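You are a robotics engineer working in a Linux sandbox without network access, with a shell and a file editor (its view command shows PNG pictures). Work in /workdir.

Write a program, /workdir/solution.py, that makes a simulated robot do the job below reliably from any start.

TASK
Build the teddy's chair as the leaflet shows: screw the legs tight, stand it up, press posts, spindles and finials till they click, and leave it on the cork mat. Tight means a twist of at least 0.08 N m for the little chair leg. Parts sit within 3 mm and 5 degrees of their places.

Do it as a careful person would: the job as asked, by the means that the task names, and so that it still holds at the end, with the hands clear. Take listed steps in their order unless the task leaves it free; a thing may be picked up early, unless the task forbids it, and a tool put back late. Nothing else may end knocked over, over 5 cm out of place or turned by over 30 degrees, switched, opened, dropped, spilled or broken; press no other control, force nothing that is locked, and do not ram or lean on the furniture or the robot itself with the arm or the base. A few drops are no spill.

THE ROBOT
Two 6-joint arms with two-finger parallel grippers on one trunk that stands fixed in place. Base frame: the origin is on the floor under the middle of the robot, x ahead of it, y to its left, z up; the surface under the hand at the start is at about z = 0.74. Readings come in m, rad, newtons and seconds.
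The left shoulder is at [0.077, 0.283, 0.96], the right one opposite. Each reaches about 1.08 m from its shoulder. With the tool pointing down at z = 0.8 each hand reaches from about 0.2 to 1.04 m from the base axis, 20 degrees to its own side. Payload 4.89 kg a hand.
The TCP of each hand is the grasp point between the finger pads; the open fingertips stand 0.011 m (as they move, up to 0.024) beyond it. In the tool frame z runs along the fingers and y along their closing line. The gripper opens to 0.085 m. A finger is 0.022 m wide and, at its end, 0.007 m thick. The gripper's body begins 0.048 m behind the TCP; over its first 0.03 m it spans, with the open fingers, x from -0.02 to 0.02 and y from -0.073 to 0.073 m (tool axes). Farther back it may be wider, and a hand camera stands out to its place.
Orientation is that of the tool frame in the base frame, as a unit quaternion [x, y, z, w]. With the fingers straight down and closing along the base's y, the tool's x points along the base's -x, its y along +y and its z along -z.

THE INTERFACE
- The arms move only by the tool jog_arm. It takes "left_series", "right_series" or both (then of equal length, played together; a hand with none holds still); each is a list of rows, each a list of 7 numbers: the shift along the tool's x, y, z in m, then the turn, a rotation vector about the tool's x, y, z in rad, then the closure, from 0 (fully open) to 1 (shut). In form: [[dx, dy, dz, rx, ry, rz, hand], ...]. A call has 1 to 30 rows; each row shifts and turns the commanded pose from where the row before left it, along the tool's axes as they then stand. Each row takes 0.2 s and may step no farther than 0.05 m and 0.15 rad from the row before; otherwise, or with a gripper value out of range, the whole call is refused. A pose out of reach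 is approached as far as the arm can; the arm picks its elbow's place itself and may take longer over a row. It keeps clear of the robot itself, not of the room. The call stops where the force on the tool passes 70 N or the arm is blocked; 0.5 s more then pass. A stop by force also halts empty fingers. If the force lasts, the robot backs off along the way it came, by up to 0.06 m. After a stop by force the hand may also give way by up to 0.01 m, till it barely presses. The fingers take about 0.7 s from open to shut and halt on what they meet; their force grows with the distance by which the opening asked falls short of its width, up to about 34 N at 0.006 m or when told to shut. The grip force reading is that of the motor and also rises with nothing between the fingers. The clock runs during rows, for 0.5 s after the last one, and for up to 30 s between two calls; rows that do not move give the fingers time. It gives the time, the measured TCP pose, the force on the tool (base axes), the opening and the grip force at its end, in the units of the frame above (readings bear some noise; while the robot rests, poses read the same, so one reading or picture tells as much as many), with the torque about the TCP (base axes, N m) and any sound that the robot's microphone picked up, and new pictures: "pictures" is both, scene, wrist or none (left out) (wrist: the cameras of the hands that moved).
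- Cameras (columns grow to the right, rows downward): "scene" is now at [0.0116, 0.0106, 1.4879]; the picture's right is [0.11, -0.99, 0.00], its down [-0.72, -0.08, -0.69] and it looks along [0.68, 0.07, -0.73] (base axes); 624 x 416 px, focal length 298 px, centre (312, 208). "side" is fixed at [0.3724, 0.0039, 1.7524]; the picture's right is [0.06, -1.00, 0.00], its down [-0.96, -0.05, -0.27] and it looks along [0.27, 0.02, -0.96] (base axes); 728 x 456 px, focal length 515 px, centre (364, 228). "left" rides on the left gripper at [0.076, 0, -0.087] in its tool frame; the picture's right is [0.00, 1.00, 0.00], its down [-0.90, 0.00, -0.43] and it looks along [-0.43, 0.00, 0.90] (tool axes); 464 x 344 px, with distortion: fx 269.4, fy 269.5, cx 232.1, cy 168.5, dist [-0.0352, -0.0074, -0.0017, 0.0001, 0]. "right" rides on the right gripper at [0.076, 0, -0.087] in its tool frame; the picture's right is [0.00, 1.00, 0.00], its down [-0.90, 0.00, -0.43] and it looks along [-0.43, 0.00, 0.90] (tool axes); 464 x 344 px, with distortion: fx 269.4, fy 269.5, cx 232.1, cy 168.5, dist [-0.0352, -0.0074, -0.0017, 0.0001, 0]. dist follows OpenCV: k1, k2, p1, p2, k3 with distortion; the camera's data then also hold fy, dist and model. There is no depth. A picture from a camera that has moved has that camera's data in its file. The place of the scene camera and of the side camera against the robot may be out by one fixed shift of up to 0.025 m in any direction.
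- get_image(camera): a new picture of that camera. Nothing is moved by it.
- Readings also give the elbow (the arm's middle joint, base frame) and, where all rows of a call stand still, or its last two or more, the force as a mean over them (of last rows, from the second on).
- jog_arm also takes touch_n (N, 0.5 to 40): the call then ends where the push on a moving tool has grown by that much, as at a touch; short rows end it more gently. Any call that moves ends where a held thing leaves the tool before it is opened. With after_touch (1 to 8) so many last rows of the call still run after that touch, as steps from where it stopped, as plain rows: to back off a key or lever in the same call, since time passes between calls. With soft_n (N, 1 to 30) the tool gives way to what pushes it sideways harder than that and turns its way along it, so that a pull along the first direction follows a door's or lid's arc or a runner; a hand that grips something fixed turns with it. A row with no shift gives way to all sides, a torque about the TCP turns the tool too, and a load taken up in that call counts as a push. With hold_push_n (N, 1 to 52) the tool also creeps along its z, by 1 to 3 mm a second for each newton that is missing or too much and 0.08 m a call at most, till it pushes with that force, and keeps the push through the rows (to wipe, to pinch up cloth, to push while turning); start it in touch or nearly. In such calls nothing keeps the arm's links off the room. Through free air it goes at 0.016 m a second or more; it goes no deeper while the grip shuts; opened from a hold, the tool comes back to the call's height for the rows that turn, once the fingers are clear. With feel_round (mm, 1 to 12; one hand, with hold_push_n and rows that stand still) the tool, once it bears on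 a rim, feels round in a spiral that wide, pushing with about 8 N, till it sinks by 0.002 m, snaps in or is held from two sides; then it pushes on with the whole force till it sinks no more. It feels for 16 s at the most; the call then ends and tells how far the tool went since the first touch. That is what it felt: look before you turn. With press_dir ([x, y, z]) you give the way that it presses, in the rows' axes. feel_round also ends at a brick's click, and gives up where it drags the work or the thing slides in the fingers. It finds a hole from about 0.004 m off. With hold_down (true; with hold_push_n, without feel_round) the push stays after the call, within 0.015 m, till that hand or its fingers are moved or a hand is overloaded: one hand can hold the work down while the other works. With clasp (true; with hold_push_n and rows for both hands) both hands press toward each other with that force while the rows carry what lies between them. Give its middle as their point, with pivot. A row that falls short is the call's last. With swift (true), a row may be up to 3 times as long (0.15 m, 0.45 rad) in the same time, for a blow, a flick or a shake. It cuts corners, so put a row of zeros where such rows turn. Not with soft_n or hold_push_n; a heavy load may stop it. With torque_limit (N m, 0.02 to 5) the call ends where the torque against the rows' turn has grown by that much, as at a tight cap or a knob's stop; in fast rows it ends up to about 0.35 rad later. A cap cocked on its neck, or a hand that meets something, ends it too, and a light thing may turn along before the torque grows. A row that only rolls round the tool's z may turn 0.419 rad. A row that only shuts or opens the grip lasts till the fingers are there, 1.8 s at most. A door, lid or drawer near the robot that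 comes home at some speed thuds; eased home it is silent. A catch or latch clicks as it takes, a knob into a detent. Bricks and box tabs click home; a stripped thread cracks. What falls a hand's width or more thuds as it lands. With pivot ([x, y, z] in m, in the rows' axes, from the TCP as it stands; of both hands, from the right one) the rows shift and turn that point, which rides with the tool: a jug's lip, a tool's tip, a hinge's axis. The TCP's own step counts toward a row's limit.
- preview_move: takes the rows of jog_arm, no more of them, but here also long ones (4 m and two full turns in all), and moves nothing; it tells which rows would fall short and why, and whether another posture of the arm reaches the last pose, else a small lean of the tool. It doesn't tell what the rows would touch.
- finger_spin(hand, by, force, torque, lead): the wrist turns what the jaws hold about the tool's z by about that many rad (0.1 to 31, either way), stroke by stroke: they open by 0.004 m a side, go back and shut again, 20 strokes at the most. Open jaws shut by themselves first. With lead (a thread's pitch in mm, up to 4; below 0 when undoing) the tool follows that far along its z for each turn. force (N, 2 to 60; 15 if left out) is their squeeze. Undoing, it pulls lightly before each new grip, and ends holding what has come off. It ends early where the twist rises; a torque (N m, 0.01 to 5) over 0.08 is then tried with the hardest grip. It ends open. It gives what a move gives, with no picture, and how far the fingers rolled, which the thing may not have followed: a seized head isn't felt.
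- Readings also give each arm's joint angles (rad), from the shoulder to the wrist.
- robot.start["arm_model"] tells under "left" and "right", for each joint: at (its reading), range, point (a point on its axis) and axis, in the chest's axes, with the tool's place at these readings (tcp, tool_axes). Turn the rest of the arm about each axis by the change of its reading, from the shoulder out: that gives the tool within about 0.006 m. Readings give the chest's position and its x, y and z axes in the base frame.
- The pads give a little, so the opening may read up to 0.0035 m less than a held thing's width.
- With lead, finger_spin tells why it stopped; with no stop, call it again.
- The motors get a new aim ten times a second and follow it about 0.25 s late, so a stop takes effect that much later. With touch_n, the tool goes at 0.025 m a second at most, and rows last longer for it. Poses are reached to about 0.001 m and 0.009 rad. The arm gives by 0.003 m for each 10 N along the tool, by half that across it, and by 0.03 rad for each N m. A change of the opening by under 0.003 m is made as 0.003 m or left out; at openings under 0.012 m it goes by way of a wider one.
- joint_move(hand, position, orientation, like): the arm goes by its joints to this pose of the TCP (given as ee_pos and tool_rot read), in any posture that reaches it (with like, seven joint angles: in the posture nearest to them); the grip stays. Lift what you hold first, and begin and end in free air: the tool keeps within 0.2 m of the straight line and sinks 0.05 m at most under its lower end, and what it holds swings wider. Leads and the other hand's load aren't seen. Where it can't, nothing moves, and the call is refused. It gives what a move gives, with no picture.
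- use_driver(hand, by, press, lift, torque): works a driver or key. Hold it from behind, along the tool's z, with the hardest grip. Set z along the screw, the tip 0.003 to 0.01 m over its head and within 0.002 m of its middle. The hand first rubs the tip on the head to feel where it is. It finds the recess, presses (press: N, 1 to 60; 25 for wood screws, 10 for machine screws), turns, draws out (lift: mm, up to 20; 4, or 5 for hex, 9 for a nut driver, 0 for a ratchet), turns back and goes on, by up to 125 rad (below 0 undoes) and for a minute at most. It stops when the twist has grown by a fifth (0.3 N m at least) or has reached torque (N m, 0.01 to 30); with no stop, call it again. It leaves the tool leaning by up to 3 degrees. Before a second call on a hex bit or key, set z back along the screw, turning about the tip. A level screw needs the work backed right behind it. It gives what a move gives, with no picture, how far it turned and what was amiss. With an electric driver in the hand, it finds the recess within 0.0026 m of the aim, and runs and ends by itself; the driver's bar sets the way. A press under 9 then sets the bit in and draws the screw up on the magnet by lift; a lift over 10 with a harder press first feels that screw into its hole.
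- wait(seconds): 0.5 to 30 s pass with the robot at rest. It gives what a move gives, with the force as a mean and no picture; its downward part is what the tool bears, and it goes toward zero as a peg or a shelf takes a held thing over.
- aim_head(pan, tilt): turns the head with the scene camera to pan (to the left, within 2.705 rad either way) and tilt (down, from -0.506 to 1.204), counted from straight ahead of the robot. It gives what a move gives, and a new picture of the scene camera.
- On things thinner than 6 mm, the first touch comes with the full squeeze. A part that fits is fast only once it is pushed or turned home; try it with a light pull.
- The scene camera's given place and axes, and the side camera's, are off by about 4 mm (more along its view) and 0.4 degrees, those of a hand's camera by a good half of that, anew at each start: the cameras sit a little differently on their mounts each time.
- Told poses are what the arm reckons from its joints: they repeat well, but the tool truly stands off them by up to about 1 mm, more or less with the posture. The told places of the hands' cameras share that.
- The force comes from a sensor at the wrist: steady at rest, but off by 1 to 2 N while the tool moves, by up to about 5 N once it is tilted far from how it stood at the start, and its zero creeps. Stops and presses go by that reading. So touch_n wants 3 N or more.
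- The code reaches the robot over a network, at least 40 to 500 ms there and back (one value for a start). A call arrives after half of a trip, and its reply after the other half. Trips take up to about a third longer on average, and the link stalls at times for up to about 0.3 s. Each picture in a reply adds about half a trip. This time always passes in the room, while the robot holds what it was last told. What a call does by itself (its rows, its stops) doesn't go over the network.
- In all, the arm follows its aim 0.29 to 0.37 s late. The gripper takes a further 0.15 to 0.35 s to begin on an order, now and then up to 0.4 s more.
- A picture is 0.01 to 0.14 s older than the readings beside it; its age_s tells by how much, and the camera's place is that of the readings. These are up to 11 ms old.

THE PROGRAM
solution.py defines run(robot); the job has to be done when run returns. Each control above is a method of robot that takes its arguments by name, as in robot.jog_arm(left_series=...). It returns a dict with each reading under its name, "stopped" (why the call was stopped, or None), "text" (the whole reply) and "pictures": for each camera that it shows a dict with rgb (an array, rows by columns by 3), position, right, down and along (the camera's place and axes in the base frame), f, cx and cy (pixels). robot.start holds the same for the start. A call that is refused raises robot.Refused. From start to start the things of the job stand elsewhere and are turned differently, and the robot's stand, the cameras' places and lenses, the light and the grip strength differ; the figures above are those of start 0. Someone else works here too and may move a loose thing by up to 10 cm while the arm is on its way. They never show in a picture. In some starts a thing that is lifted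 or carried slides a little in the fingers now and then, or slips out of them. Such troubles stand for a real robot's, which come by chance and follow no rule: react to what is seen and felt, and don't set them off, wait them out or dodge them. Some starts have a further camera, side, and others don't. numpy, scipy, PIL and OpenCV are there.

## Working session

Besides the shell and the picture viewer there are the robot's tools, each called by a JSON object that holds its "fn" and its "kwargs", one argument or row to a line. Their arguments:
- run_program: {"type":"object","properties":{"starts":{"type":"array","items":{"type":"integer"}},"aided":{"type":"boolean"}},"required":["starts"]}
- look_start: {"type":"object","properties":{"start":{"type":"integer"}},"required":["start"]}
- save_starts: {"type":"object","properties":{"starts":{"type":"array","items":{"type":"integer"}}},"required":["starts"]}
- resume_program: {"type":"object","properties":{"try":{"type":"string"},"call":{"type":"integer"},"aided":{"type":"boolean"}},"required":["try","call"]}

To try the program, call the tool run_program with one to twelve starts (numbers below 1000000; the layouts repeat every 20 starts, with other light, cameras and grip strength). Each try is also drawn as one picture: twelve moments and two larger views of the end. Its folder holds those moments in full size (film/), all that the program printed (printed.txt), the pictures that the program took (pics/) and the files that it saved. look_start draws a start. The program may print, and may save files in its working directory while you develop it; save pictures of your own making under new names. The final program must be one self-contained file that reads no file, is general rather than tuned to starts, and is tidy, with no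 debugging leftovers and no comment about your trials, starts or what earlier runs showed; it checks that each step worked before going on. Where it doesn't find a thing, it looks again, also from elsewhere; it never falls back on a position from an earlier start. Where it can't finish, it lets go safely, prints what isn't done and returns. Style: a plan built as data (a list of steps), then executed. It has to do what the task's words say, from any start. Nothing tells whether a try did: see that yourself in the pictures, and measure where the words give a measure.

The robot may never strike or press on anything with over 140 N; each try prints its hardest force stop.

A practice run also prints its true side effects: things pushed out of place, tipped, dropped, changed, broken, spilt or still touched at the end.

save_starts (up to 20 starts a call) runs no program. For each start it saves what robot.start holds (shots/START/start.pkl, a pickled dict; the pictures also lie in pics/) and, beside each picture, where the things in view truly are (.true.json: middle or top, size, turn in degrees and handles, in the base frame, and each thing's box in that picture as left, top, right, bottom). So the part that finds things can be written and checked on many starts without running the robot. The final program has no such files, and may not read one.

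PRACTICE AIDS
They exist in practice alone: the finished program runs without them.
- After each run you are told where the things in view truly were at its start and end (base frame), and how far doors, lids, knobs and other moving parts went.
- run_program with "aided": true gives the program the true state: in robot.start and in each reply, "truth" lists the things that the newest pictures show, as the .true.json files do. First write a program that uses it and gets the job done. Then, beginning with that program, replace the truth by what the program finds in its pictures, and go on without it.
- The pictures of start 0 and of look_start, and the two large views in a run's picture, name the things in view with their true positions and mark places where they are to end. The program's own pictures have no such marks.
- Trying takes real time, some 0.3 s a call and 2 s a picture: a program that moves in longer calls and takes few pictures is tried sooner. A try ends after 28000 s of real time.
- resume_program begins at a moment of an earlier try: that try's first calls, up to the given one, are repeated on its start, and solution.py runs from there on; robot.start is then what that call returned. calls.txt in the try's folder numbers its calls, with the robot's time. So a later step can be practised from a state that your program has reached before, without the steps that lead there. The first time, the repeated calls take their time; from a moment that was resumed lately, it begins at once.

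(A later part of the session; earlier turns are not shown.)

```bash
cd /workdir; cat runs/048_start48/printed.txt | cut -c1-200 | head -50; ls runs/048_start48 | head -80; cat dev/devtools.py; cat tmp/tail.py; cat dev/build.sh
```

```text
press in part 5 (back post): DEV drop
press in part 11 (spindle): DEV drop
press in part 11 (spindle): the spindle is not to be found
press in part 11 (spindle): the left arm does not get to [0.86 0.21 1.08]: it bears on something
press in part 11 (spindle): the left hand lost what it held
put on part 14 (top rail): DEV drop
put on part 14 (top rail): the top rail is not to be found
put on part 14 (top rail): the top rail is not to be found
put on part 14 (top rail): the top rail is not to be found
put on part 14 (top rail): the top rail is not to be found
put on part 14 (top rail): the top rail is not to be found
put on part 14 (top rail): the top rail is not to be found
put on part 14 (top rail): the top rail is not to be found
put on part 14 (top rail): the top rail is not to be found
put on part 14 (top rail): the top rail is not to be found
put on part 14 (top rail): the top rail is not to be found
put on part 14 (top rail): the top rail is not to be found
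put on part 14 (top rail): the top rail is not to be found
put on part 14 (top rail): the top rail is not to be found
put on part 14 (top rail): the top rail is not to be found
Not done: put on part 14 (top rail); press in part 15 (finial); press in part 16 (finial); look the chair over
calls.txt
film
film.png
log.txt
pics
printed.txt
solution.py
state_0003.txt
state_0016.txt
state_0018.txt
state_0032.txt
state_0034.txt
state_0078.txt
state_0092.txt
state_0135.txt
state_0183.txt
state_0230.txt
state_0268.txt
state_0287.txt
state_0304.txt
state_0325.txt
state_0342.txt
state_0381.txt
state_0425.txt
state_0659.txt
state_0679.txt
state_0698.txt
trace.txt
v0005.pkl
v0007.pkl
v0009.pkl
v0011.pkl
v0013.pkl
v0015.pkl
v0018.pkl
v0021.pkl
v0023.pkl
v0025.pkl
v0027.pkl
v0029.pkl
v0031.pkl
v0034.pkl
v0036.pkl
v0043.pkl
v0080.pkl
v0094.pkl
v0100.pkl
v0137.pkl
v0144.pkl
v0185.pkl
v0192.pkl
v0233.pkl
v0235.pkl
v0237.pkl
v0264.pkl
v0266.pkl
v0268.pkl
v0270.pkl
v0282.pkl
v0289.pkl
v0296.pkl
v0306.pkl
v0314.pkl
v0327.pkl
v0334.pkl
v0345.pkl
v0351.pkl
v0355.pkl
v0384.pkl
v0395.pkl
v0399.pkl
v0428.pkl
v0442.pkl
v0445.pkl
v0447.pkl
v0449.pkl
v0451.pkl
v0453.pkl
v0455.pkl
v0458.pkl


import pickle, time
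np.set_printoptions(precision=2, suppress=True, linewidth=250, legacy="1.25")
DEV = {"job": None, "calls": 0, "truth": [], "t0": time.time()}
_print = print
def note(*a): _print(*a, file=open("log.txt", "a"))
def print(*a, **k):
    _print(*a, **k)
    if not k: note(*a)
def log(*a):
    j = DEV["job"]
    note(f"#{DEV['calls']} t={j.body.readings['time_s']}", *a)
def trace(*a):
    print(f"#{DEV['calls']}", *a, file=open("trace.txt", "a"))
def _c(t): return np.array(t.get("centre", t.get("top")))
def truth(arm=None, wide=False):
    j = DEV["job"]
    if "truth" not in j.body.robot.start: return
    if arm is not None:
        f = arm.tool @ arm.held; sh = arm.load.kind.shape
        c = f([0, 0, (sh.top + sh.bottom + (8 * MM if arm.load.kind is RAIL else 0)) / 2])
        near = [t for t in DEV["truth"] if np.linalg.norm(_c(t) - c) < 0.04 and t["name"].split()[-1] == arm.load.kind.name.split()[-1]]
        seat = [t for t in DEV["truth"] if "seat" in t["name"]]
        note("    TRUEHELD", [((_c(t) - c) @ arm.tool.axes / MM, t.get("tilt")) for t in near], "seat", [((_c(t) - j.seat.origin) / MM, round(wrap(t["yaw"] + 90 - j.seat.yaw, 180), 1), t.get("tilt")) for t in seat])
        return
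    r = j.body.do("get_image", camera="scene")
    c = j.seat.origin
    note("    TRUE", [(t["name"].split()[-1], [int(round(v*1000)) for v in _c(t)], t["yaw"], t.get("tilt")) for t in r["truth"] if wide or (np.hypot(*(_c(t)-c)[:2]) < 0.15 and (j.parts[-1].fitted or t["name"].split()[-1] in ("seat", "mat")))])
_do = Body.do
def _counted(self, control, **kw):
    DEV["calls"] += 1
    r = _do(self, control, **kw)
    if r.get("truth"): DEV["truth"] = r["truth"]
    for l in r["text"].split("\n"):
        if any(w in l.lower() for w in ("sound", "click", "thud", "crack", "heard", "slid", "left the")): log("TEXT", l[:200])
    return r
Body.do = _counted
_look = Arm.look
def _saved(self, *a, **k):
    v = _look(self, *a, **k)
    pickle.dump({"side": self.side, "picture": self.body.readings["pictures"][self.side], "tool": (self.tool.origin, self.tool.axes), "mount": (self.mount.origin, self.mount.axes), "opening": self.opening, "truth": DEV["truth"], "tag": DEV.get("tag"), "state": _state()}, open(f"v{DEV['calls']:04d}.pkl", "wb"))
    return v
Arm.look = _saved
def _plain(x):
    if isinstance(x, Frame): return ("F", x.origin.tolist(), x.axes.tolist())
    if isinstance(x, np.ndarray): return ("A", x.tolist())
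    if isinstance(x, Part): return ("P", DEV["job"].parts.index(x))
    if isinstance(x, dict): return {k: _plain(v) for k, v in x.items()}
    if isinstance(x, list): return [_plain(v) for v in x]
    if isinstance(x, (np.floating, np.integer, np.bool_)): return x.item()
    return x
def _back(x):
    if isinstance(x, tuple) and x and x[0] == "F": return Frame(x[1], x[2])
    if isinstance(x, tuple) and x and x[0] == "A": return np.array(x[1])
    if isinstance(x, tuple) and x and x[0] == "P": return DEV["job"].parts[x[1]]
    if isinstance(x, dict): return {k: _back(v) for k, v in x.items()}
    if isinstance(x, list): return [_back(v) for v in x]
    return x
def _true_of(part, near=None):
    j = DEV["job"]
    word = {"short post": "arm post"}.get(part.kind.name, part.kind.name)
    T = [t for t in DEV["truth"] if word in t["name"]]
    others = [j.frame_of(p)(p.kind.shape.centre) for p in j.parts if p.kind is part.kind and p is not part]
    return [t for t in T if all(np.linalg.norm(_c(t) - o) > 0.012 for o in others)]
def true_part(part, frame):
    if "truth" not in DEV["job"].body.robot.start: return
    if frame is None:
        DEV["job"].body.do("get_image", camera="scene")
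        T = _true_of(part) or DEV.get("seen", {}).get(part.kind.name, [])
        if T: note("    TRUELOST", DEV["job"].parts.index(part), T[0])
        return
    c = frame(part.kind.shape.centre + UP * 4 * MM * (part.kind is RAIL))
    note("    TRUEPART", [((_c(t) - c) / MM, t["yaw"], t.get("tilt")) for t in _true_of(part) if np.linalg.norm(_c(t) - c) < 0.05], "mine", c / MM, frame.axes @ part.kind.lengthwise, round(frame.tilt))
_suspects, _about = Finder.suspects, Finder.look_about
def _tagged_suspects(self, part):
    DEV["hunting"], DEV["seen"] = part, {}
    try: return _suspects(self, part)
    finally: DEV["hunting"] = None
def _tagged_about(self, arm, place):
    part = DEV.get("hunting")
    DEV["tag"] = ("wide", self.parts.index(part)) if part else None
    try:
        v = _about(self, arm, place)
        if part and _true_of(part): DEV["seen"][part.kind.name] = _true_of(part)
        return v
    finally: DEV["tag"] = None
Finder.suspects, Finder.look_about = _tagged_suspects, _tagged_about
_carry, _move = Bench.carry, Arm.move
def _carrying(self, arm, target):
    DEV["carrying"] = arm
    try: _carry(self, arm, target)
    finally: DEV["carrying"] = None
def _dropping(self, *stops, **kw):
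    """DEV["drops"]: part index -> share of the way to the chair at which the hand lets go"""
    j = DEV["job"]; k = j.parts.index(self.load) if self.load else None
    if DEV.get("carrying") is not self or k not in DEV.get("drops", {}): return _move(self, *stops, **kw)
    share = DEV["drops"].pop(k)
    stops = [self.tool, *stops]
    rows = sum((self.rows(a, b) for a, b in zip(stops, stops[1:])), [])
    n = min(len(rows), int(share * (len(rows) + 1)))
    opened = 1 - (self.opening + 0.012) / 0.085
    rows = (rows + [self.row()] * 4)[:n + 4]
    rows = rows[:max(n - 1, 0)] + [r[:6] + [opened] for r in rows[max(n - 1, 0):]]
    log("INJECT", k, share, n)
    if len(rows) > 30: self.body.do("jog_arm", **{self.side + "_series": rows[:-20]}); rows = rows[-20:]
    self.body.do("jog_arm", **{self.side + "_series": rows})
    self.body.do("jog_arm", **{self.side + "_series": [self.row()[:6] + [opened]] * 4})
    self.body.do("jog_arm", **{self.side + "_series": [self.row()]})
    raise Trouble("DEV drop")
Bench.carry, Arm.move = _carrying, _dropping
_pick, _grip, _hold = Handler.pick, Arm.grip, Arm.take_hold
def _sliding_pick(self, part):
    """DEV["slides"]: part index -> mm by which the hand takes the rod too high"""
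    DEV["slide"] = DEV.get("slides", {}).pop(self.parts.index(part), 0) * MM
    try: _pick(self, part)
    finally: DEV["slide"] = 0
def _sliding_grip(self, opening):
    if DEV.get("slide") and opening == 0:
        self.slide(UP * DEV["slide"], 0.01); log("INJECT slide", DEV["slide"])
        _grip(self, 0); return next(p for p in DEV["job"].parts if not p.fitted).kind.width
    return _grip(self, opening)
def _sliding_hold(self, part, frame, grip):
    _hold(self, part, frame.raised(DEV.get("slide", 0)), grip)
Handler.pick, Arm.grip, Arm.take_hold = _sliding_pick, _sliding_grip, _sliding_hold
def _fields(o, skip): return {k: _plain(v) for k, v in vars(o).items() if k not in skip}
def _state():
    j = DEV["job"]
    return {"job": _fields(j, ("body", "left", "right", "arms", "parts")), "left": _fields(j.left, ("body",)), "right": _fields(j.right, ("body",)),
            "parts": [_fields(p, ("kind", "slot", "home", "tray")) for p in j.parts]}
def _load(job, state):
    DEV["job"] = job
    for o, d in [(job, state["job"]), (job.left, state["left"]), (job.right, state["right"]), *zip(job.parts, state["parts"])]:
        for k, v in d.items(): setattr(o, k, _back(v))
def checkpoint(index):
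    open(f"state_{DEV['calls']:04d}.txt", "w").write(repr((DEV["calls"], index, _state())))
def restore(job):
    DEV["job"] = job
    if "setup" in DEV: DEV["setup"](job)
    if STATE is None: return 0
    DEV["calls"], index, state = STATE
    _load(job, state)
    if job.standing and job.place is None: job.place = job.seat
    return index
Frame.__repr__ = lambda self: f"{np.round(self.origin / MM, 1)} mm, yaw {self.yaw:.2f}, tilt {self.tilt:.2f}"
def run(robot):
    job = Job(robot)
    plan = make_plan(job)
    start = restore(job)
    for index, step in enumerate(plan):
        if index < start: continue
        DEV["index"] = index
        log("STEP", index, step.name)
        if not carry_out(job, step):
            carry_out(job, Step("let go", job.stand_down, ()), troubled=True)
            print("Not done:", "; ".join(step.name for step in plan[index:]))
            return
        checkpoint(index + 1)
        if index >= DEV.get("last", 99): return
    print("The chair is built and stands on the mat.")
def _setup(job):
    import zlib
    seed = zlib.crc32(np.asarray(job.body.robot.start["pictures"]["scene"]["rgb"]).tobytes()) + 2
    rng = np.random.default_rng(seed)
    ks = [rng.integers(4, 10), rng.integers(10, 13), rng.integers(13, 16)]
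    DEV["drops"] = {int(k): float(rng.uniform(0.55, 1.0)) for k in ks}
    note("DROPS", DEV["drops"])
DEV["setup"] = _setup
#!/bin/bash
# build.sh [statefile] [tail.py]
cd /workdir
{ cat dev/p[0-9]*.py dev/devtools.py; if [ -n "$1" ]; then echo "STATE = $(cat $1)"; else echo "STATE = None"; fi; [ -n "$2" ] && cat $2; } > solution.py
python3 -m py_compile solution.py && echo built
```

```bash
cd /workdir; f=runs/048_start48/log.txt; grep -n "STEP 17" $f; awk '/STEP 17/{p=1} p' $f | grep -v "^    TRUE \[" | cut -c1-230 | head -120
```

```text
169:#425 t=865.6 STEP 17 press in part 11 (spindle)
#425 t=865.6 STEP 17 press in part 11 (spindle)
#428 t=873.8 tray 1.0 [ 0.23 -0.18  0.  ]
#428 t=873.8 part spindle 0.75 [-0.28 -0.22  0.  ] 0.0
#431 t=880.8 grip 0.0105
#432 t=882.5 carry 24 [909, 909, 909, 909, 909, 889, 889, 889, 889, 893, 893, 922, 960, 998, 1036, 1036, 1036, 1036, 1036, 1036, 1036, 1068, 1106, 1106] 89
#432 t=882.5 INJECT 10 0.5552792463577991 16
#433 t=887.4 TEXT heard: thud
press in part 11 (spindle): DEV drop
#435 t=890.2 TROUBLE
#442 t=898.5 seat 0.87 0.92 [733.3 -73.6 887. ] mm, yaw 145.75, tilt 0.00 [-0.12 -0.02  0.  ]
#468 t=944.7 freely [(1.69, 0.94), (1.6, 0.85)]
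#468 t=944.7 lead 1.75 [ 870.42 -155.87  742.27] [-0.84  0.54 -0.03] 4 0.94
#468 t=944.7 freely [(1.64, 0.9), (1.43, 0.73)]
#468 t=944.7 lead 0.95 [ 851.15 -167.97  776.52] [ 0.61 -0.65  0.44] 3 0.9
#468 t=944.7 freely [(1.19, 0.66), (1.26, 0.7)]
#468 t=944.7 lead 0.18 [ 974.65 -103.48  760.19] [-0.2   0.93  0.32] 3 0.7
#468 t=944.7 freely [(1.19, 0.89), (1.2, 0.93)]
#468 t=944.7 lead 0.09 [522.08 793.97 742.54] [-0.02  1.    0.02] 1 0.92
#468 t=944.7 suspects [(0.94, array([ 872., -157.,  741.])), (0.9, array([ 868., -154.,  740.])), (0.7, array([ 973., -135.,  753.])), (0.93, array([520., 761., 744.])), (0.14, array([ 753., -347.,  826.])), (0.23, array([706., -1
    TRUELOST 10 {'name': 'back spindle', 'centre': [0.87, -0.162, 0.749], 'size': [0.012, 0.012, 0.143], 'yaw': -121.0, 'tilt': 91, 'foot_top_z': [0.74, 0.759]}
#476 t=990.9 freely [(1.08, 0.55), (1.01, 0.49)]
#476 t=990.9 closely right Fit(frame=[ 815.7 -126.9  746.4] mm, yaw 150.96, tilt 92.40, share=0.5526315789473685, shares=array([0.55]))
    TRUEPART [(array([ 1.25, -5.63,  5.11]), -121.0, 91)] mine [ 868.75 -156.37  743.89] [ 0.87 -0.49 -0.04] 92
#482 t=1011.9 freely [(0.79, 0.42), (0.75, 0.38)]
#482 t=1011.9 closely left Fit(frame=[515.9 817.9 743.1] mm, yaw 90.87, tilt 90.36, share=0.42346938775510207, shares=array([0.42]))
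    TRUEPART [] mine [516.86 757.18 742.69] [ 0.02 -1.   -0.01] 90
#488 t=1036.7 freely [(0.86, 0.37), (0.92, 0.41)]
#488 t=1036.7 closely right Fit(frame=[ 810.1 -116.2  731.7] mm, yaw -35.91, tilt 83.07, share=0.4120603015075377, shares=array([0.41]))
    TRUEPART [(array([ 10.78, -10.76,   9.99]), -121.0, 91)] mine [ 859.22 -151.24  739.01] [ 0.81 -0.58  0.12] 83
#494 t=1054.6 freely [(0.8, 0.42), (0.74, 0.35)]
#494 t=1054.6 closely right Fit(frame=[966.2 -88.9 757.1] mm, yaw 101.92, tilt 98.19, share=0.42, shares=array([0.42]))
    TRUEPART [] mine [ 978.65 -147.76  748.42] [ 0.21 -0.97 -0.14] 98
press in part 11 (spindle): the spindle is not to be found
#494 t=1054.6 TROUBLE
#501 t=1067.7 seat 0.91 0.93 [733.5 -73.7 887. ] mm, yaw 145.71, tilt 0.00 [-0.25 -0.04  0.  ]
#527 t=1111.5 freely [(1.68, 0.9), (1.47, 0.72)]
#527 t=1111.5 lead 2.92 [ 865.11 -159.66  750.91] [-0.87  0.5   0.  ] 7 0.9
#527 t=1111.5 freely [(1.01, 0.43), (1.05, 0.48)]
#527 t=1111.5 lead 1.01 [ 870.31 -180.04  778.2 ] [-0.51  0.66 -0.54] 5 0.48
#527 t=1111.5 freely [(0.94, 0.55), (0.86, 0.52)]
#527 t=1111.5 lead 0.48 [ 944.6  -198.78  748.65] [-0.91  0.4   0.04] 4 0.55
#527 t=1111.5 freely [(1.06, 0.55), (0.95, 0.49)]
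#527 t=1111.5 lead 0.3 [ 971.62 -131.14  765.13] [-0.16  0.92  0.36] 3 0.55
#527 t=1111.5 suspects [(0.9, array([ 866., -160.,  751.])), (0.48, array([ 854., -162.,  763.])), (0.55, array([ 911., -184.,  751.])), (0.55, array([ 973., -155.,  755.])), (0.22, array([ 755., -346.,  823.])), (0.28, array([702
    TRUELOST 10 {'name': 'back spindle', 'centre': [0.87, -0.162, 0.749], 'size': [0.012, 0.012, 0.143], 'yaw': -121.0, 'tilt': 91, 'foot_top_z': [0.74, 0.759]}
#533 t=1154.5 freely [(1.65, 0.87), (1.08, 0.41)]
#533 t=1154.5 closely right Fit(frame=[ 816.  -131.2  750.8] mm, yaw 150.11, tilt 91.37, share=0.8723404255319149, shares=array([0.87]))
    TRUEPART [(array([ 1.36, -0.56, -0.32]), -121.0, 91)] mine [ 868.64 -161.44  749.32] [ 0.87 -0.5  -0.02] 91
#533 t=1154.5 grasp 7.2 right lean 16 [-19.1   10.98  44.51] [ 0.84 -0.48 -0.26] [0. 0. 0.] (144.27021373556906, 0.03543884203254155)
#538 t=1173.3 grip 0.0115 [ 0.07 -0.19 -0.03]
#547 t=1194.9 examined [0.8] [10.34  0.08  1.8 ] 13.035033242802449
    TRUEPART [(array([-0.51, -0.15,  0.73]), 28.0, 25)] mine [ 736.51  234.15 1126.27] [0.01 0.42 0.91] 25
press in part 11 (spindle): the left arm does not get to [0.86 0.21 1.08]: it bears on something
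#550 t=1202.4 TROUBLE
#555 t=1208.5 TEXT heard: thud, thud, thud
#555 t=1208.5 TEXT stopped in row 5 (right hand): the held thing left the tool; the commanded pose is now the measured one
press in part 11 (spindle): the left hand lost what it held
#555 t=1208.5 TROUBLE
#564 t=1222.3 seat 0.9 0.91 [733.  -74.4 887. ] mm, yaw 145.40, tilt 0.00 [0.07 0.83 0.  ]
#590 t=1269.3 freely [(1.51, 0.86), (1.28, 0.69)]
#590 t=1269.3 lead 0.89 [572.35 590.62 744.05] [-0.5   0.87 -0.06] 2 0.86
#590 t=1269.3 freely [(1.17, 0.67), (1.4, 0.8)]
#590 t=1269.3 lead 0.61 [558.65 613.72 742.22] [-0.5   0.86  0.12] 2 0.8
#590 t=1269.3 freely [(0.98, 0.55), (1.05, 0.6)]
#590 t=1269.3 lead 0.38 [583.2  568.84 758.29] [-0.59  0.78  0.21] 2 0.6
#590 t=1269.3 freely [(1.47, 0.8), (1.4, 0.76)]
#590 t=1269.3 lead 0.23 [ 975.01 -139.8   759.84] [-0.16 -0.97  0.2 ] 1 0.8
#590 t=1269.3 suspects [(0.86, array([570., 594., 744.])), (0.8, array([573., 590., 747.])), (0.6, array([569., 593., 757.])), (0.8, array([ 973., -162.,  756.])), (0.11, array([ 752., -345.,  826.])), (0.21, array([706., -16., 95
    TRUELOST 10 {'name': 'back spindle', 'centre': [0.57, 0.595, 0.746], 'size': [0.012, 0.012, 0.143], 'yaw': 30.0, 'tilt': 91, 'foot_top_z': [0.738, 0.753]}
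#597 t=1309.5 freely [(1.18, 0.48), (1.39, 0.67)]
#597 t=1309.5 closely left Fit(frame=[602.6 541.7 744.1] mm, yaw 120.71, tilt 89.39, share=0.6733668341708543, shares=array([0.67]))
    TRUEPART [(array([-1.59,  1.06,  1.22]), 30.0, 91)] mine [571.59 593.94 744.78] [-0.51  0.86  0.01] 89
#605 t=1333.5 freely [(0.75, 0.37), (0.65, 0.28)]
#605 t=1333.5 closely right Fit(frame=[978.6 -77.6 739.7] mm, yaw -92.49, tilt 81.10, share=0.3735632183908046, shares=array([0.37]))
    TRUEPART [] mine [ 976.23 -137.57  749.09] [-0.04 -0.99  0.15] 81
#611 t=1355.2 freely [(1.5, 0.76), (1.18, 0.47)]
#611 t=1355.2 closely left Fit(frame=[601.1 542.1 746.7] mm, yaw 120.08, tilt 90.93, share=0.7638190954773869, shares=array([0.76]))
    TRUEPART [(array([-0.66,  0.33,  0.26]), 30.0, 91)] mine [570.66 594.67 745.74] [-0.5   0.87 -0.02] 91
#611 t=1355.2 grasp 6.2 left lean 1 [ 10.02 -17.31  42.  ] [-0.5   0.87  0.  ] [0. 0. 0.] (-90.83201096457766, 0.3866692336792339)
#620 t=1378.5 grip 0.0115 [-0.1   0.47  0.06]
#626 t=1395.0 examined [0.87] [ 0.14 -0.67  0.17] 0.11902665027897691
    TRUEPART [(array([0.42, 0.27, 0.59]), 175.0, 45)] mine [ 742.58  261.73 1124.41] [ 0.   -0.71  0.7 ] 45
#630 t=1405.1 taken 0.0107 [ 0.5 -1.1 -0.6] [-1.6 -0.1 -1.5]
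#633 t=1411.1 carry 18 [1145, 1107, 1069, 1031, 993, 955, 917, 887, 909, 947, 985, 1023, 1061, 1099, 1137, 1175, 1175, 1137] -46
#636 t=1419.7 seat 0.84 0.86 [733.2 -74.  887. ] mm, yaw 145.29, tilt 0.00 [ 0.02 -0.41  0.  ]
    TRUEHELD [(array([-0.26, -0.54,  0.18]), 0)] seat [(array([-0.21,  0.02, -9.  ]), -0.3, 0)]
#642 t=1431.0 touch True [-0.2   0.25  1.73]
#643 t=1432.8 push 13 [703.8 -14.8 980.1] [-0.5  0.5 12.4]
#644 t=1434.8 push 21 [704.2 -14.5 973.8] [-0.1  0.9 15.4]
#651 t=1442.5 seat 0.82 0.9 [733.1 -74.1 887. ] mm, yaw 145.32, tilt 0.00 [0.04 0.07 0.  ]
#655 t=1449.5 TEXT heard: snap
#655 t=1449.5 push 25 [ 704.3  -14.1 1043. ] [-0.9  0.9 25.2]
#659 t=1454.1 STEP 18 press in part 12 (spindle)
#661 t=1459.5 tray 1.0 [-0.1  -0.12  0.  ]
#661 t=1459.5 part spindle 0.95 [-0.15 -0.15  0.  ] 0.0
#666 t=1468.2 grip 0.0105
#667 t=1469.9 carry 24 [908, 908, 908, 908, 909, 909, 909, 909, 909, 909, 889, 916, 954, 992, 1030, 1068, 1106, 1106, 1106, 1106, 1106, 1068, 1036, 1036] -1
#669 t=1477.1 seat 0.78 0.9 [732.9 -73.8 887. ] mm, yaw 145.26, tilt 0.00 [ 0.32 -0.03  0.  ]
    TRUEHELD [(array([-0.37, -0.16, -0.35]), 0)] seat [(array([ 0.11, -0.15, -9.  ]), -0.3, 0)]
#674 t=1487.4 touch True [-0.63  0.96  1.2 ]
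#675 t=1489.3 TEXT heard: snap
#675 t=1489.3 push 13 [684.8 -40.  979. ] [-0.1 -0.7 13.3]
#679 t=1494.1 STEP 19 press in part 13 (spindle)
#681 t=1499.2 tray 1.0 [0.07 0.03 0.  ]
#681 t=1499.2 part spindle 0.94 [-0.08 -0.25  0.  ] 0.0
#686 t=1507.8 grip 0.0105
#687 t=1509.5 carry 20 [908, 908, 908, 908, 908, 908, 908, 888, 915, 953, 991, 1029, 1067, 1105, 1105, 1105, 1137, 1175, 1175, 1137] -3
#689 t=1516.5 seat 0.72 0.87 [733.  -73.8 887. ] mm, yaw 145.37, tilt 0.00 [-0.02 -0.11  0.  ]
    TRUEHELD [(array([-0.57,  0.32, -1.25]), 0)] seat [(array([ 0.03, -0.23, -9.  ]), -0.4, 0)]
#693 t=1525.6 touch True [-0.61 -0.38  1.1 ]
#694 t=1527.5 TEXT heard: snap
#694 t=1527.5 push 13 [667.3 -67.  978.8] [-0.8  0.2 12.8]
#698 t=1532.4 STEP 20 put on part 14 (top rail)
#701 t=1540.9 tray 1.0 [0.23 0.53 0.  ]
#701 t=1540.9 part top rail 0.94 [ 0.17 -0.03  0.  ] -0.05
#704 t=1546.1 grip 0.0181
#705 t=1547.9 carry 21 [811, 797, 797, 797, 797, 797, 797, 803, 841, 879, 917, 955, 993, 998, 1020, 1049, 1063, 1063, 1063, 1063, 1076] 0
#705 t=1547.9 INJECT 13 0.7584429726280861 17
put on part 14 (top rail): DEV drop
#708 t=1556.0 TROUBLE
```

View /workdir/runs/048_start48/film.png

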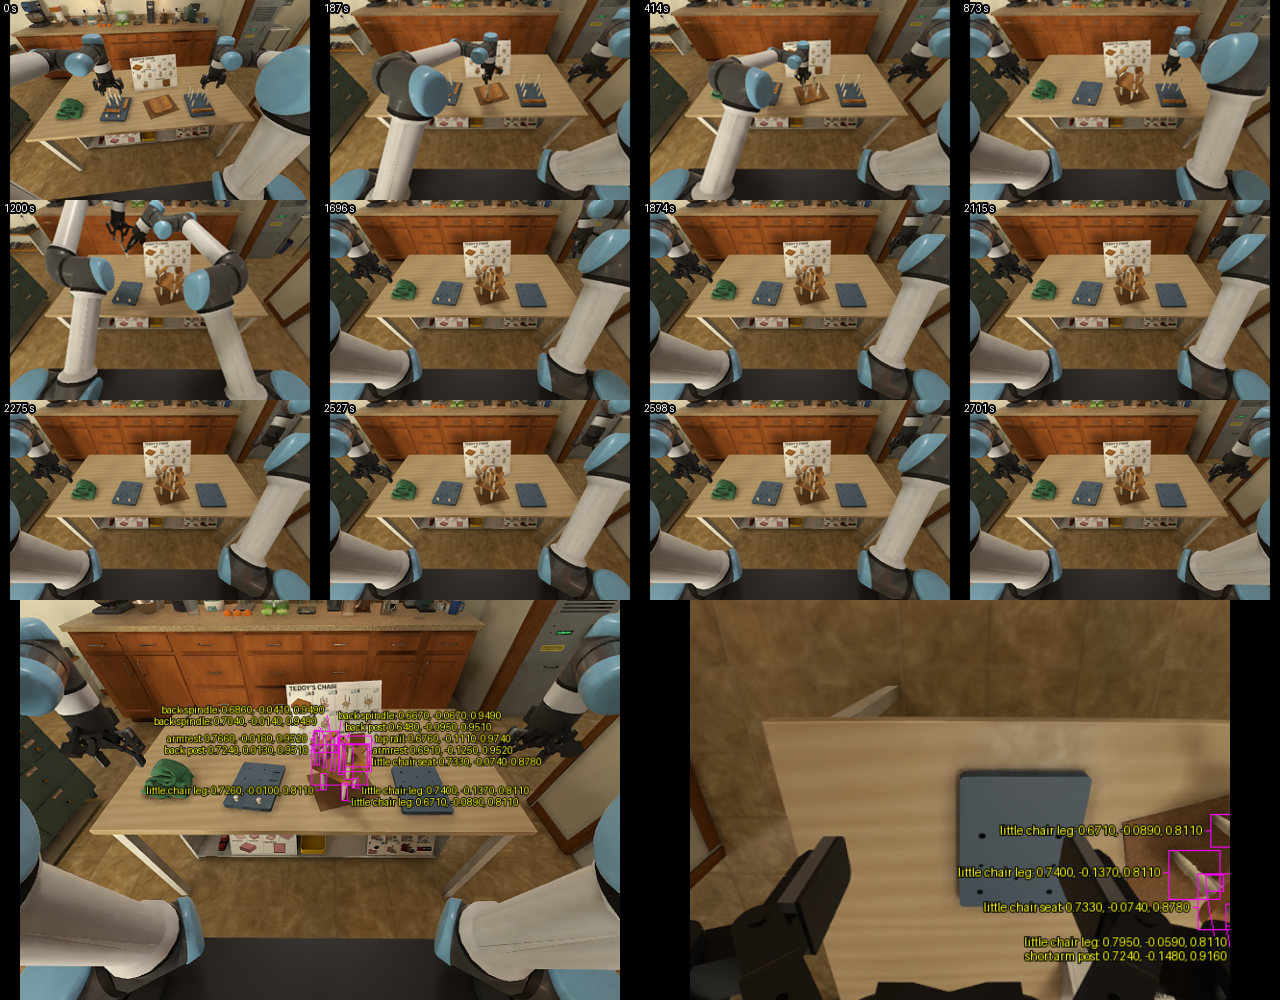

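```bash
cd /workdir; f=runs/048_start48/log.txt; awk '/INJECT 13/{p=1} p' $f | grep -v "^    TRUE \[" | grep -v freely | cut -c1-260 | head -60; grep -n "#54[0-9]\|#55[0-9]" runs/048_start48/trace.txt | head; sed -n '545,556p' runs/048_start48/calls.txt | cut -c1-250
```

```text
#705 t=1547.9 INJECT 13 0.7584429726280861 17
put on part 14 (top rail): DEV drop
#708 t=1556.0 TROUBLE
#714 t=1563.3 seat 0.83 0.86 [733.2 -73.7 887. ] mm, yaw 145.24, tilt 0.00 [-0.15 -0.24  0.  ]
#740 t=1609.1 suspects [(0.12, array([ 635., -407.,  780.])), (0.22, array([ 685.,  -39., 1026.]))]
    TRUELOST 13 {'name': 'top rail', 'centre': [0.676, -0.111, 0.974], 'size': [0.168, 0.018, 0.034], 'yaw': 28.0, 'tilt': 0, 'foot_top_z': [0.957, 0.991]}
put on part 14 (top rail): the top rail is not to be found
#741 t=1609.1 TROUBLE
#747 t=1633.3 seat 0.83 0.9 [733.1 -74.  887. ] mm, yaw 145.22, tilt 0.00 [-0.09  0.33  0.  ]
#773 t=1678.0 lead 0.1 [782.48 -22.66 931.64] [0.91 0.01 0.42] 1 0.42
#773 t=1678.0 lead 0.05 [ 483.84 -388.    813.15] [-0.23  0.63  0.74] 1 0.97
#773 t=1678.0 suspects [(0.42, array([787., -26., 934.])), (0.97, array([ 488., -399.,  790.])), (0.05, array([ 628., -410.,  770.])), (0.22, array([ 685.,  -39., 1024.]))]
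    TRUELOST 13 {'name': 'top rail', 'centre': [0.676, -0.111, 0.974], 'size': [0.168, 0.018, 0.034], 'yaw': 28.0, 'tilt': 0, 'foot_top_z': [0.957, 0.991]}
#778 t=1708.5 closely right Fit(frame=[ 476.9 -391.4  786.2] mm, yaw 142.59, tilt 60.04, share=0.292, shares=array([0.3 , 0.19, 0.33]))
    TRUEPART [] mine [ 490.61 -396.82  794.67] [-0.22  0.62  0.75] 60
#782 t=1720.5 closely right Fit(frame=[766.6 -38.4 912.5] mm, yaw -8.59, tilt 43.95, share=0.2889908256880734, shares=array([0.29, 0.22, 0.29]))
    TRUEPART [] mine [760.89 -28.07 924.78] [0.94 0.12 0.33] 44
put on part 14 (top rail): the top rail is not to be found
#782 t=1720.5 TROUBLE
#788 t=1729.5 seat 0.85 0.89 [733.4 -73.8 887. ] mm, yaw 145.24, tilt 0.00 [-0.12 -0.29  0.  ]
#814 t=1775.1 lead 0.09 [775.82 -33.67 937.4 ] [0.87 0.16 0.46] 1 0.88
#814 t=1775.1 suspects [(0.88, array([751., -35., 922.])), (0.17, array([ 630., -410.,  766.])), (0.26, array([ 684.,  -43., 1029.]))]
    TRUELOST 13 {'name': 'top rail', 'centre': [0.676, -0.111, 0.974], 'size': [0.168, 0.018, 0.034], 'yaw': 28.0, 'tilt': 0, 'foot_top_z': [0.957, 0.991]}
#819 t=1805.4 closely right Fit(frame=[734.4 -53.1 912.1] mm, yaw 104.89, tilt 89.99, share=0.20155038759689922, shares=array([0.2 , 0.33, 0.  ]))
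    TRUEPART [] mine [730.   -36.63 912.05] [-0.89 -0.23 -0.4 ] 90
put on part 14 (top rail): the top rail is not to be found
#819 t=1805.4 TROUBLE
#825 t=1814.5 seat 0.85 0.89 [733.3 -73.8 887. ] mm, yaw 145.24, tilt 0.00 [0.08 0.05 0.  ]
#851 t=1858.7 suspects [(0.11, array([ 631., -406.,  781.])), (0.23, array([ 687.,  -37., 1026.]))]
    TRUELOST 13 {'name': 'top rail', 'centre': [0.676, -0.111, 0.974], 'size': [0.168, 0.018, 0.034], 'yaw': 28.0, 'tilt': 0, 'foot_top_z': [0.957, 0.991]}
put on part 14 (top rail): the top rail is not to be found
#852 t=1858.7 TROUBLE
#858 t=1882.5 seat 0.84 0.93 [733.3 -73.9 887. ] mm, yaw 145.24, tilt 0.00 [-0.07  0.11  0.  ]
#884 t=1928.6 lead 0.07 [733.72 -25.27 909.72] [0.9  0.1  0.42] 1 0.94
#884 t=1928.6 lead 0.07 [ 483.55 -386.39  813.36] [-0.23  0.61  0.76] 1 1.0
#884 t=1928.6 suspects [(0.94, array([722., -30., 900.])), (1.0, array([ 486., -401.,  786.])), (0.09, array([ 629., -409.,  772.])), (0.24, array([ 687.,  -39., 1023.]))]
    TRUELOST 13 {'name': 'top rail', 'centre': [0.676, -0.111, 0.974], 'size': [0.168, 0.018, 0.034], 'yaw': 28.0, 'tilt': 0, 'foot_top_z': [0.957, 0.991]}
#889 t=1959.4 closely right Fit(frame=[ 477.6 -417.9  772.2] mm, yaw 45.51, tilt 101.91, share=0.3732394366197183, shares=array([0.34, 0.58, 0.45]))
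    TRUEPART [] mine [ 491.16 -408.27  768.72] [ 0.25 -0.62 -0.75] 102
#893 t=1972.2 closely right Fit(frame=[695.7 -47.1 890.5] mm, yaw 59.96, tilt 110.20, share=0.43820224719101125, shares=array([0.37, 1.  , 0.82]))
    TRUEPART [] mine [695.91 -31.15 884.64] [-0.85 -0.17 -0.49] 110
put on part 14 (top rail): the top rail is not to be found
#893 t=1972.2 TROUBLE
#899 t=1982.0 seat 0.82 0.83 [733.3 -73.6 887. ] mm, yaw 145.20, tilt 0.00 [ 0.22 -0.27  0.  ]
#925 t=2028.1 suspects [(0.14, array([ 627., -410.,  767.])), (0.25, array([ 685.,  -40., 1029.]))]
    TRUELOST 13 {'name': 'top rail', 'centre': [0.676, -0.111, 0.974], 'size': [0.168, 0.018, 0.034], 'yaw': 28.0, 'tilt': 0, 'foot_top_z': [0.957, 0.991]}
put on part 14 (top rail): the top rail is not to be found
#926 t=2028.1 TROUBLE
#932 t=2054.3 seat 0.85 0.93 [733.2 -73.8 887. ] mm, yaw 145.26, tilt 0.00 [-0.06  0.2   0.  ]
#958 t=2098.9 suspects [(0.1, array([ 631., -406.,  781.])), (0.22, array([ 686.,  -37., 1026.]))]
    TRUELOST 13 {'name': 'top rail', 'centre': [0.676, -0.111, 0.974], 'size': [0.168, 0.018, 0.034], 'yaw': 28.0, 'tilt': 0, 'foot_top_z': [0.957, 0.991]}
put on part 14 (top rail): the top rail is not to be found
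#959 t=2098.9 TROUBLE
#965 t=2125.1 seat 0.84 0.85 [733.2 -73.7 887. ] mm, yaw 145.24, tilt 0.00 [ 0.06 -0.08  0.  ]
#991 t=2169.3 lead 0.07 [730.31 -26.42 911.5 ] [0.91 0.06 0.4 ] 1 0.97
#991 t=2169.3 suspects [(0.97, array([693., -30., 898.])), (0.04, array([ 632., -405.,  781.])), (0.29, array([ 682.,  -41., 1024.]))]
    TRUELOST 13 {'name': 'top rail', 'centre': [0.676, -0.111, 0.974], 'size': [0.168, 0.018, 0.034], 'yaw': 28.0, 'tilt': 0, 'foot_top_z': [0.957, 0.991]}
#996 t=2199.2 closely right Fit(frame=[697.4 -24.2 910.6] mm, yaw 0.10, tilt 149.13, share=0.37349397590361444, shares=array([0.35, 1.  , 0.  ]))
    TRUEPART [] mine [705.6  -27.31 896.01] [-0.88 -0.1  -0.47] 149
put on part 14 (top rail): the top rail is not to be found
545 1191.4 s jog_arm
546 1194.0 s jog_arm
547 1194.9 s jog_arm
548 1200.1 s jog_arm
549 1201.0 s jog_arm
550 1202.4 s jog_arm
551 1202.4 s get_image
552 1204.0 s wait
553 1205.0 s jog_arm
554 1206.5 s wait
555 1208.5 s jog_arm
556 1208.5 s get_image
```

```bash
cd /workdir; cat dev/p4z_scan.py; cat dev/off.py
```

```text
# ---------------------------------------------------------------- spotting a part in pictures

NEUTRAL = 0.2

# Where a part may be: its middle, the way along it, and the evidence for that.
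Lead = namedtuple("Lead", "evidence centre lengthwise")


class Scan:
    """A view with the known things struck out, in which to look for a part of one kind.

    The turned parts are paler than what they lie on, and the flat ones redder.
    """

    def __init__(self, view, kind, parts, seat, floors, backdrop):
        self.view, self.kind, self.seat, self.eye = view, kind, seat, view.camera.origin
        drop = (self.eye[2] - TABLE) / np.maximum(-view.all_rays[..., 2], 0.05)
        self.range = np.percentile(drop[view.clear], 30)
        blur = max(1.0, 0.4 / self.range)
        glow = cv2.GaussianBlur(np.log(view.rgb + 16) @ ([0.5, 0, 0.5] if kind.round else [1.6, 0, -0.6]), (0, 0), blur)
        self.slope = (np.gradient(glow, axis=1) + 1j * np.gradient(glow, axis=0)) * blur
        ground = self.eye + drop[..., None] * view.all_rays
        margin, printed = ([(shape, frame @ Frame(mm(x, 0, 0))) for shape, frame in backdrop] for x in (6, 50))
        self.free = view.clear & in_sight(parts, ground, self.eye, MM) & in_sight(printed, ground, self.eye, 8 * MM)
        struck = np.uint8(~self.free)
        for shape, frame in (seat, *floors, *backdrop, *margin):
            for depth in (0, shape.top - shape.bottom):
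                rim = np.rint(view.project(frame(shape.rim - UP * depth))).astype(np.int32)
                cv2.polylines(struck, [rim], True, 1, 3)
        self.struck = struck > 0
        self.near = (ground[..., 0] > min(frame.origin[0] for _, frame in floors) - 0.27) & (ground[..., 0] < 1.2)
        table = self.free & (np.abs(ground[..., 0] - seat[1].origin[0]) < 0.2) & (np.abs(ground[..., 1]) < 0.62)
        table &= in_sight([seat, *floors], ground, self.eye, 5 * MM)
        blue, green = (tint - np.median(tint[table if table.any() else view.clear])
                       for tint in tints(cv2.GaussianBlur(view.rgb, (0, 0), 0.8)))
        if kind.round:
            self.wood = (blue > -0.2) & (blue < 0.42) & (np.abs(green) < 0.2)
        else:
            self.wood = (blue < -0.2) & (green < -0.08)

    @staticmethod
    def flank(slope, struck, inward):
        """How much a slope looks like the part's edge, given the way into the part: 0 to 1."""
        rise = np.maximum((slope * np.conj(inward)).real, 0)
        return np.where(struck, NEUTRAL, rise ** 4 / (np.abs(slope) ** 2 + 0.02 ** 2) ** 2)

    @cached_property
    def bars(self):
        """Pairs of rays through places where wood lies between two parallel edges."""
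        height, width = self.struck.shape
        side, ball = int(np.hypot(height, width)), self.kind is FINIAL
        ratings = []
        for degrees in range(0, 180, 5):
            onto = cv2.getRotationMatrix2D((width / 2, height / 2), degrees, 1)
            onto[:, 2] += (side - width) / 2, (side - height) / 2
            layers = [self.flank(self.slope, self.struck, way * np.exp(1j * np.radians(degrees))) for way in (1j, -1j)]
            layers = cv2.warpAffine(np.dstack([*layers, self.wood & self.free]).astype(np.float32), onto, (side, side))
            rating = []
            for scale in self.view.focal[0] / self.range * 1.2 ** np.arange(-2, 4):
                length = int((0.1 if ball else 0.35) * self.kind.length * scale) * 2 + 1
                upper, lower, wood = cv2.split(cv2.blur(layers, (length, 1)))
                half = int(round(self.kind.girth * scale))
                rating.append(np.minimum(np.roll(upper, half, 0), np.roll(lower, -half, 0)) * wood)
            ratings.append(cv2.warpAffine(np.max(rating, axis=0), cv2.invertAffineTransform(onto), (width, height)))
        rating = (np.mean(ratings, axis=0) if ball else np.max(ratings, axis=0)) * self.near
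        bars = []
        while len(bars) < 4 and rating.max() > 0.22:
            row, column = np.unravel_index(np.argmax(rating), rating.shape)
            angle = np.radians(5 * np.argmax([layer[row, column] for layer in ratings]))
            run = np.array([np.cos(angle), np.sin(angle)])
            bars.append(self.view.rays([column, row] + np.outer((0, 10), run)))
            reach = self.view.focal[0] / self.range * np.array([self.kind.length / 2, 2 * self.kind.girth])
            cv2.ellipse(rating, (int(column), int(row)), reach.astype(int).tolist(), np.degrees(angle), 0, 360, 0, -1)
        return bars

    def evidence(self, centres, axes, share=1.0):
        """How much the picture speaks for, or against, this share of a part with these middles and axes."""
        view, kind = self.view, self.kind
        rays = unit(centres - self.eye)
        steps = np.linspace(-0.45, 0.45, 12) * kind.length * share
        if kind is FINIAL:
            angles = np.linspace(0, np.pi, len(steps), endpoint=False)[:, None]
            first = unit(np.cross(rays, view.camera.axes[:, 1]))[:, None]
            axes, steps = first * np.cos(angles) + np.cross(rays[:, None], first) * np.sin(angles), 0 * steps
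        else:
            axes = axes[:, None]
        points = centres[:, None] + steps[:, None] * axes
        across = np.cross(axes, rays[:, None])
        middle, *flanks = (view.project(points + side * kind.girth * unit(across)) for side in (0, 1, -1))
        sides = [self.flank(view.read(self.slope, flank), view.read(self.struck, flank),
                            np.exp(1j * np.angle((middle - flank) @ [1, 1j]))) for flank in flanks]
        seen = view.read(self.free, middle) * in_sight([self.seat], points, self.eye) * np.linalg.norm(across, axis=-1)
        count = np.maximum(seen.sum(axis=1), 1e-3)
        left, right, wood = (np.sum(seen * values, axis=1) / count for values in (*sides, view.read(self.wood, middle)))
        return (np.sqrt(left * right) * wood - NEUTRAL) * seen.mean(axis=1)


def follow_bar(scans, source, bar, floors):
    """The likeliest place of a part that one scan shows as this bar."""
    kind, (ray, beside) = source.kind, bar
    heights = np.arange(TABLE + 4 * MM, source.seat[1].origin[2] + 0.1, 3 * MM)
    leans = np.radians([0] if kind is FINIAL else np.arange(-80, 81, 5))
    sideways = unit(beside - (beside @ ray) * ray)
    centres = np.repeat(source.eye + np.outer((heights - source.eye[2]) / min(ray[2], -0.05), ray), len(leans), axis=0)
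    axes = np.tile(np.outer(np.cos(leans), sideways) + np.outer(np.sin(leans), ray), (len(heights), 1))

    def best(centres, axes, share):
        ends = centres[:, None] + np.linspace(-0.5, 0.5, 5)[:, None] * share * kind.length * axes[:, None]
        gap = np.min([shape.distance(frame.local(ends)) for shape, frame in floors], axis=(0, 2)) - kind.girth
        evidence = sum(scan.evidence(centres, axes, share) for scan in scans)
        evidence -= np.clip(gap / 0.15, 0, 0.2) + np.maximum(-gap - 8 * MM, 0) / 0.02 + 0.05 * np.abs(axes[:, 2])
        k = np.argmax(evidence)
        return Lead(evidence[k], centres[k], axes[k])

    lead = best(centres, axes, 0.6)
    for _ in range(2):
        shifts = np.outer(np.linspace(-0.35, 0.35, 29) * kind.length, lead.lengthwise)
        lead = best(lead.centre + shifts, np.tile(lead.lengthwise, (len(shifts), 1)), 1.0)
        steps = grid(1, 1, 1, step=1)
        shifts, turns = np.repeat(steps, len(steps), axis=0), np.tile(steps, (len(steps), 1))
        lead = best(lead.centre + 1.2 * MM * shifts, unit(lead.lengthwise + 0.03 * turns), 1.0)
    if kind is FINIAL:
        return lead._replace(lengthwise=UP)
    beyond = lead.centre + np.outer((-0.8, 0.8), kind.length * lead.lengthwise)
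    going_on = sum(scan.evidence(beyond, np.tile(lead.lengthwise, (2, 1)), 0.4) for scan in scans)
    return lead._replace(evidence=lead.evidence - max(*going_on, 0))


def fit_freely(views, kind, frame, blinds):
    """Fits a part that lies about where this frame puts it, trying the attitudes that look alike."""
    model, free = Model.of(kind.shape, blinds), range(5 if kind.round else 6)
    shifts = grid(*(2 * MM + 0.1 * kind.length * kind.lengthwise), step=2 * MM)

    def shifted(guess):
        return search_outline(views, model, [guess], shifts @ guess.axes.T)

    fits = []
    for found, _ in sorted((shifted(frame @ attitude) for attitude in kind.attitudes), key=lambda pair: -pair[1])[:4]:
        found, _ = shifted(fit_outline(views, model, found, free, (3, 2)).frame)
        fit = fit_outline(views, model, found, free, (3, 2, 1.5, 1.2))
        fits.append((rate_outline(views, model, fit.frame, np.zeros((1, 3)))[0] + fit.share, fit))
    log("freely", [(round(float(r), 2), round(float(f.share), 2)) for r, f in fits])
    return max(fits, key=lambda rated: rated[0])[1]


def varied_views(views, point, count=3):
    """A few of the views that show this point large and from different sides."""
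    rays = {view: unit(point - view.camera.origin) for view in views}
    chosen = [min(views, key=lambda view: view.pixel_size(point))]
    while len(chosen) < min(count, len(views)):
        chosen.append(max(views, key=lambda view: min(np.linalg.norm(rays[view] - rays[other]) for other in chosen)
                          / view.pixel_size(point) ** 2))
    return chosen


def sightings(scans, floors, backdrop, blinds):
    """Fits of the part at the few places that the scans speak most for, leaving out what is only printed."""
    kind, fits = scans[0].kind, []
    leads = sorted((follow_bar(scans, scan, bar, floors) for scan in scans for bar in scan.bars),
                   key=lambda lead: -lead.evidence)
    while leads and leads[0].evidence > 0.05 and len(fits) < 4:
        lead = leads[0]
        leads = [other for other in leads if np.linalg.norm(other.centre - lead.centre) > 25 * MM]
        views = [scan.view for scan in scans if scan.evidence(lead.centre[None], lead.lengthwise[None])[0] > 0.05]
        if views and clearance(backdrop, lead.centre) > kind.girth / 2:
            frame = kind.along(lead.centre, lead.lengthwise)
            fits.append(fit_freely(varied_views(views, lead.centre), kind, frame, blinds))
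            log("lead", round(lead.evidence, 2), lead.centre / MM, lead.lengthwise, len(views), round(fits[-1].share, 2))
    return fits
# offline helpers
import os,sys,glob,pickle,time
sys.path.insert(0,'/workdir/dev')
exec(''.join(open(f).read() for f in sorted(glob.glob('/workdir/dev/p[1-3]*.py'))))
from vis import sheet, load, load0
np.set_printoptions(precision=2, suppress=True, linewidth=220)
def log(*a): print(*a)
Frame.__repr__ = lambda self: f"{np.round(self.origin / MM, 1)} mm, yaw {self.yaw:.2f}, tilt {self.tilt:.2f}"
MOUNT0={'left':Frame(CAMERA_PLACE+mm(-0.08,-0.63,0.09),CAMERA_AXES@Rotation.from_rotvec(np.radians([.22,.11,.24])).as_matrix()),
        'right':Frame(CAMERA_PLACE+mm(.32,-.57,-1.5),CAMERA_AXES@Rotation.from_rotvec(np.radians([.14,.26,-.02])).as_matrix())}
def V(run,n,mount0=False):
    d=pickle.load(open(glob.glob(f'/workdir/runs/{run}/v{int(n):04d}.pkl')[0],'rb'))
    v=View(d['picture'],Frame(*d['tool']),MOUNT0[d['side']] if mount0 else Frame(*d['mount']),d['opening']); v.side=d['side']; v.n=n
    return v
def V0(f):
    p=load0('/workdir/runs/'+f); return View(p)
def draw(view,items,sc=3,box=None,flip=None):
    im=cv2.resize(np.clip(view.rgb[...,::-1],0,255).astype(np.uint8),None,fx=sc,fy=sc,interpolation=cv2.INTER_CUBIC)
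    allp=[]
    for model,frame,*col in items:
        for e in model.outline(frame,view.camera.origin):
            P=frame(e.points); px=(view.project(P)+0.5)*sc-0.5; allp.append(px)
            for q,s in zip(px,view.shows(P)):
                cv2.circle(im,(int(q[0]*16),int(q[1]*16)),14,(col[0] if col else (0,255,0)) if s else (0,0,255),-1,cv2.LINE_AA,4)
    if box=='auto':
        a=np.concatenate(allp); lo=np.maximum(a.min(0)-40,0).astype(int); hi=(a.max(0)+40).astype(int); im=im[lo[1]:hi[1],lo[0]:hi[0]]
    if flip or (flip is None and view.tool is not None): im=im[::-1,::-1]
    return np.ascontiguousarray(im)

def ortho(v,f,xr,yr,res=0.3,z=0):
    x,y=np.meshgrid(np.arange(*xr,res),np.arange(yr[1],yr[0],-res)); P=f(np.stack([x,y,0*x+z],-1)*MM)
    im=np.clip(v.colours(P)[...,::-1],0,255).astype(np.uint8).copy(); ov=im.copy()
    for g in range(int(np.ceil(xr[0]/10))*10,xr[1],10): u=int((g-xr[0])/res); cv2.line(ov,(u,0),(u,im.shape[0]),(255,255,0)); cv2.putText(im,str(g),(u-8,10),0,.3,(255,255,255))
    for g in range(int(np.ceil(yr[0]/10))*10,yr[1],10): u=int((yr[1]-g)/res); cv2.line(ov,(0,u),(im.shape[1],u),(255,255,0)); cv2.putText(im,str(g),(0,u+3),0,.3,(255,255,255))
    return cv2.addWeighted(im,.85,ov,.15,0)

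def M(shape,*blinds): return Model([(shape,Frame())],blinds)
def at(h): return Frame([h[0],h[1],0])
def D(run,n): return pickle.load(open(glob.glob(f'/workdir/runs/{run}/v{int(n):04d}.pkl')[0],'rb'))
def F(x): return Frame(x[1],x[2])
def printed(run): return open((glob.glob(f'/workdir/runs/{run}/log.txt')+glob.glob(f'/workdir/runs/{run}/printed.txt'))[0]).read().split('\n')
def J(run,n):
    """a Job with the state saved in a view, for offline planning"""
    g=globals(); exec(''.join(open(f).read() for f in sorted(glob.glob('/workdir/dev/p[4-9]*.py'))),g)
    d=D(run,n)
    class R: pass
    r=R(); r.start={'time_s':0}
    for s,sg in (('left',1),('right',-1)):
        r.start.update({s+'_gripper_width':0.085,s+'_ee_pos':[0.5,0.5*sg,1.08],s+'_tool_rot':[0,1,0,0]})
    j=Job(r)
    def back(x):
        if isinstance(x,tuple) and x and x[0]=='F': return Frame(x[1],x[2])
        if isinstance(x,tuple) and x and x[0]=='A': return np.array(x[1])
        if isinstance(x,tuple) and x and x[0]=='P': return j.parts[x[1]]
        if isinstance(x,dict): return {k:back(v) for k,v in x.items()}
        if isinstance(x,list): return [back(v) for v in x]
        return x
    st=d['state']
    for o,dd in [(j,st['job']),(j.left,st['left']),(j.right,st['right']),*zip(j.parts,st['parts'])]:
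        for k,v in dd.items(): setattr(o,k,back(v))
    if j.leaflet is None and os.path.exists('/workdir/tmp/leaflets.pkl'):
        x=pickle.load(open('/workdir/tmp/leaflets.pkl','rb')).get(run)
        if x: j.leaflet=Frame(*x)
    return j
def true_part(*a): pass
def trace(*a): pass
```

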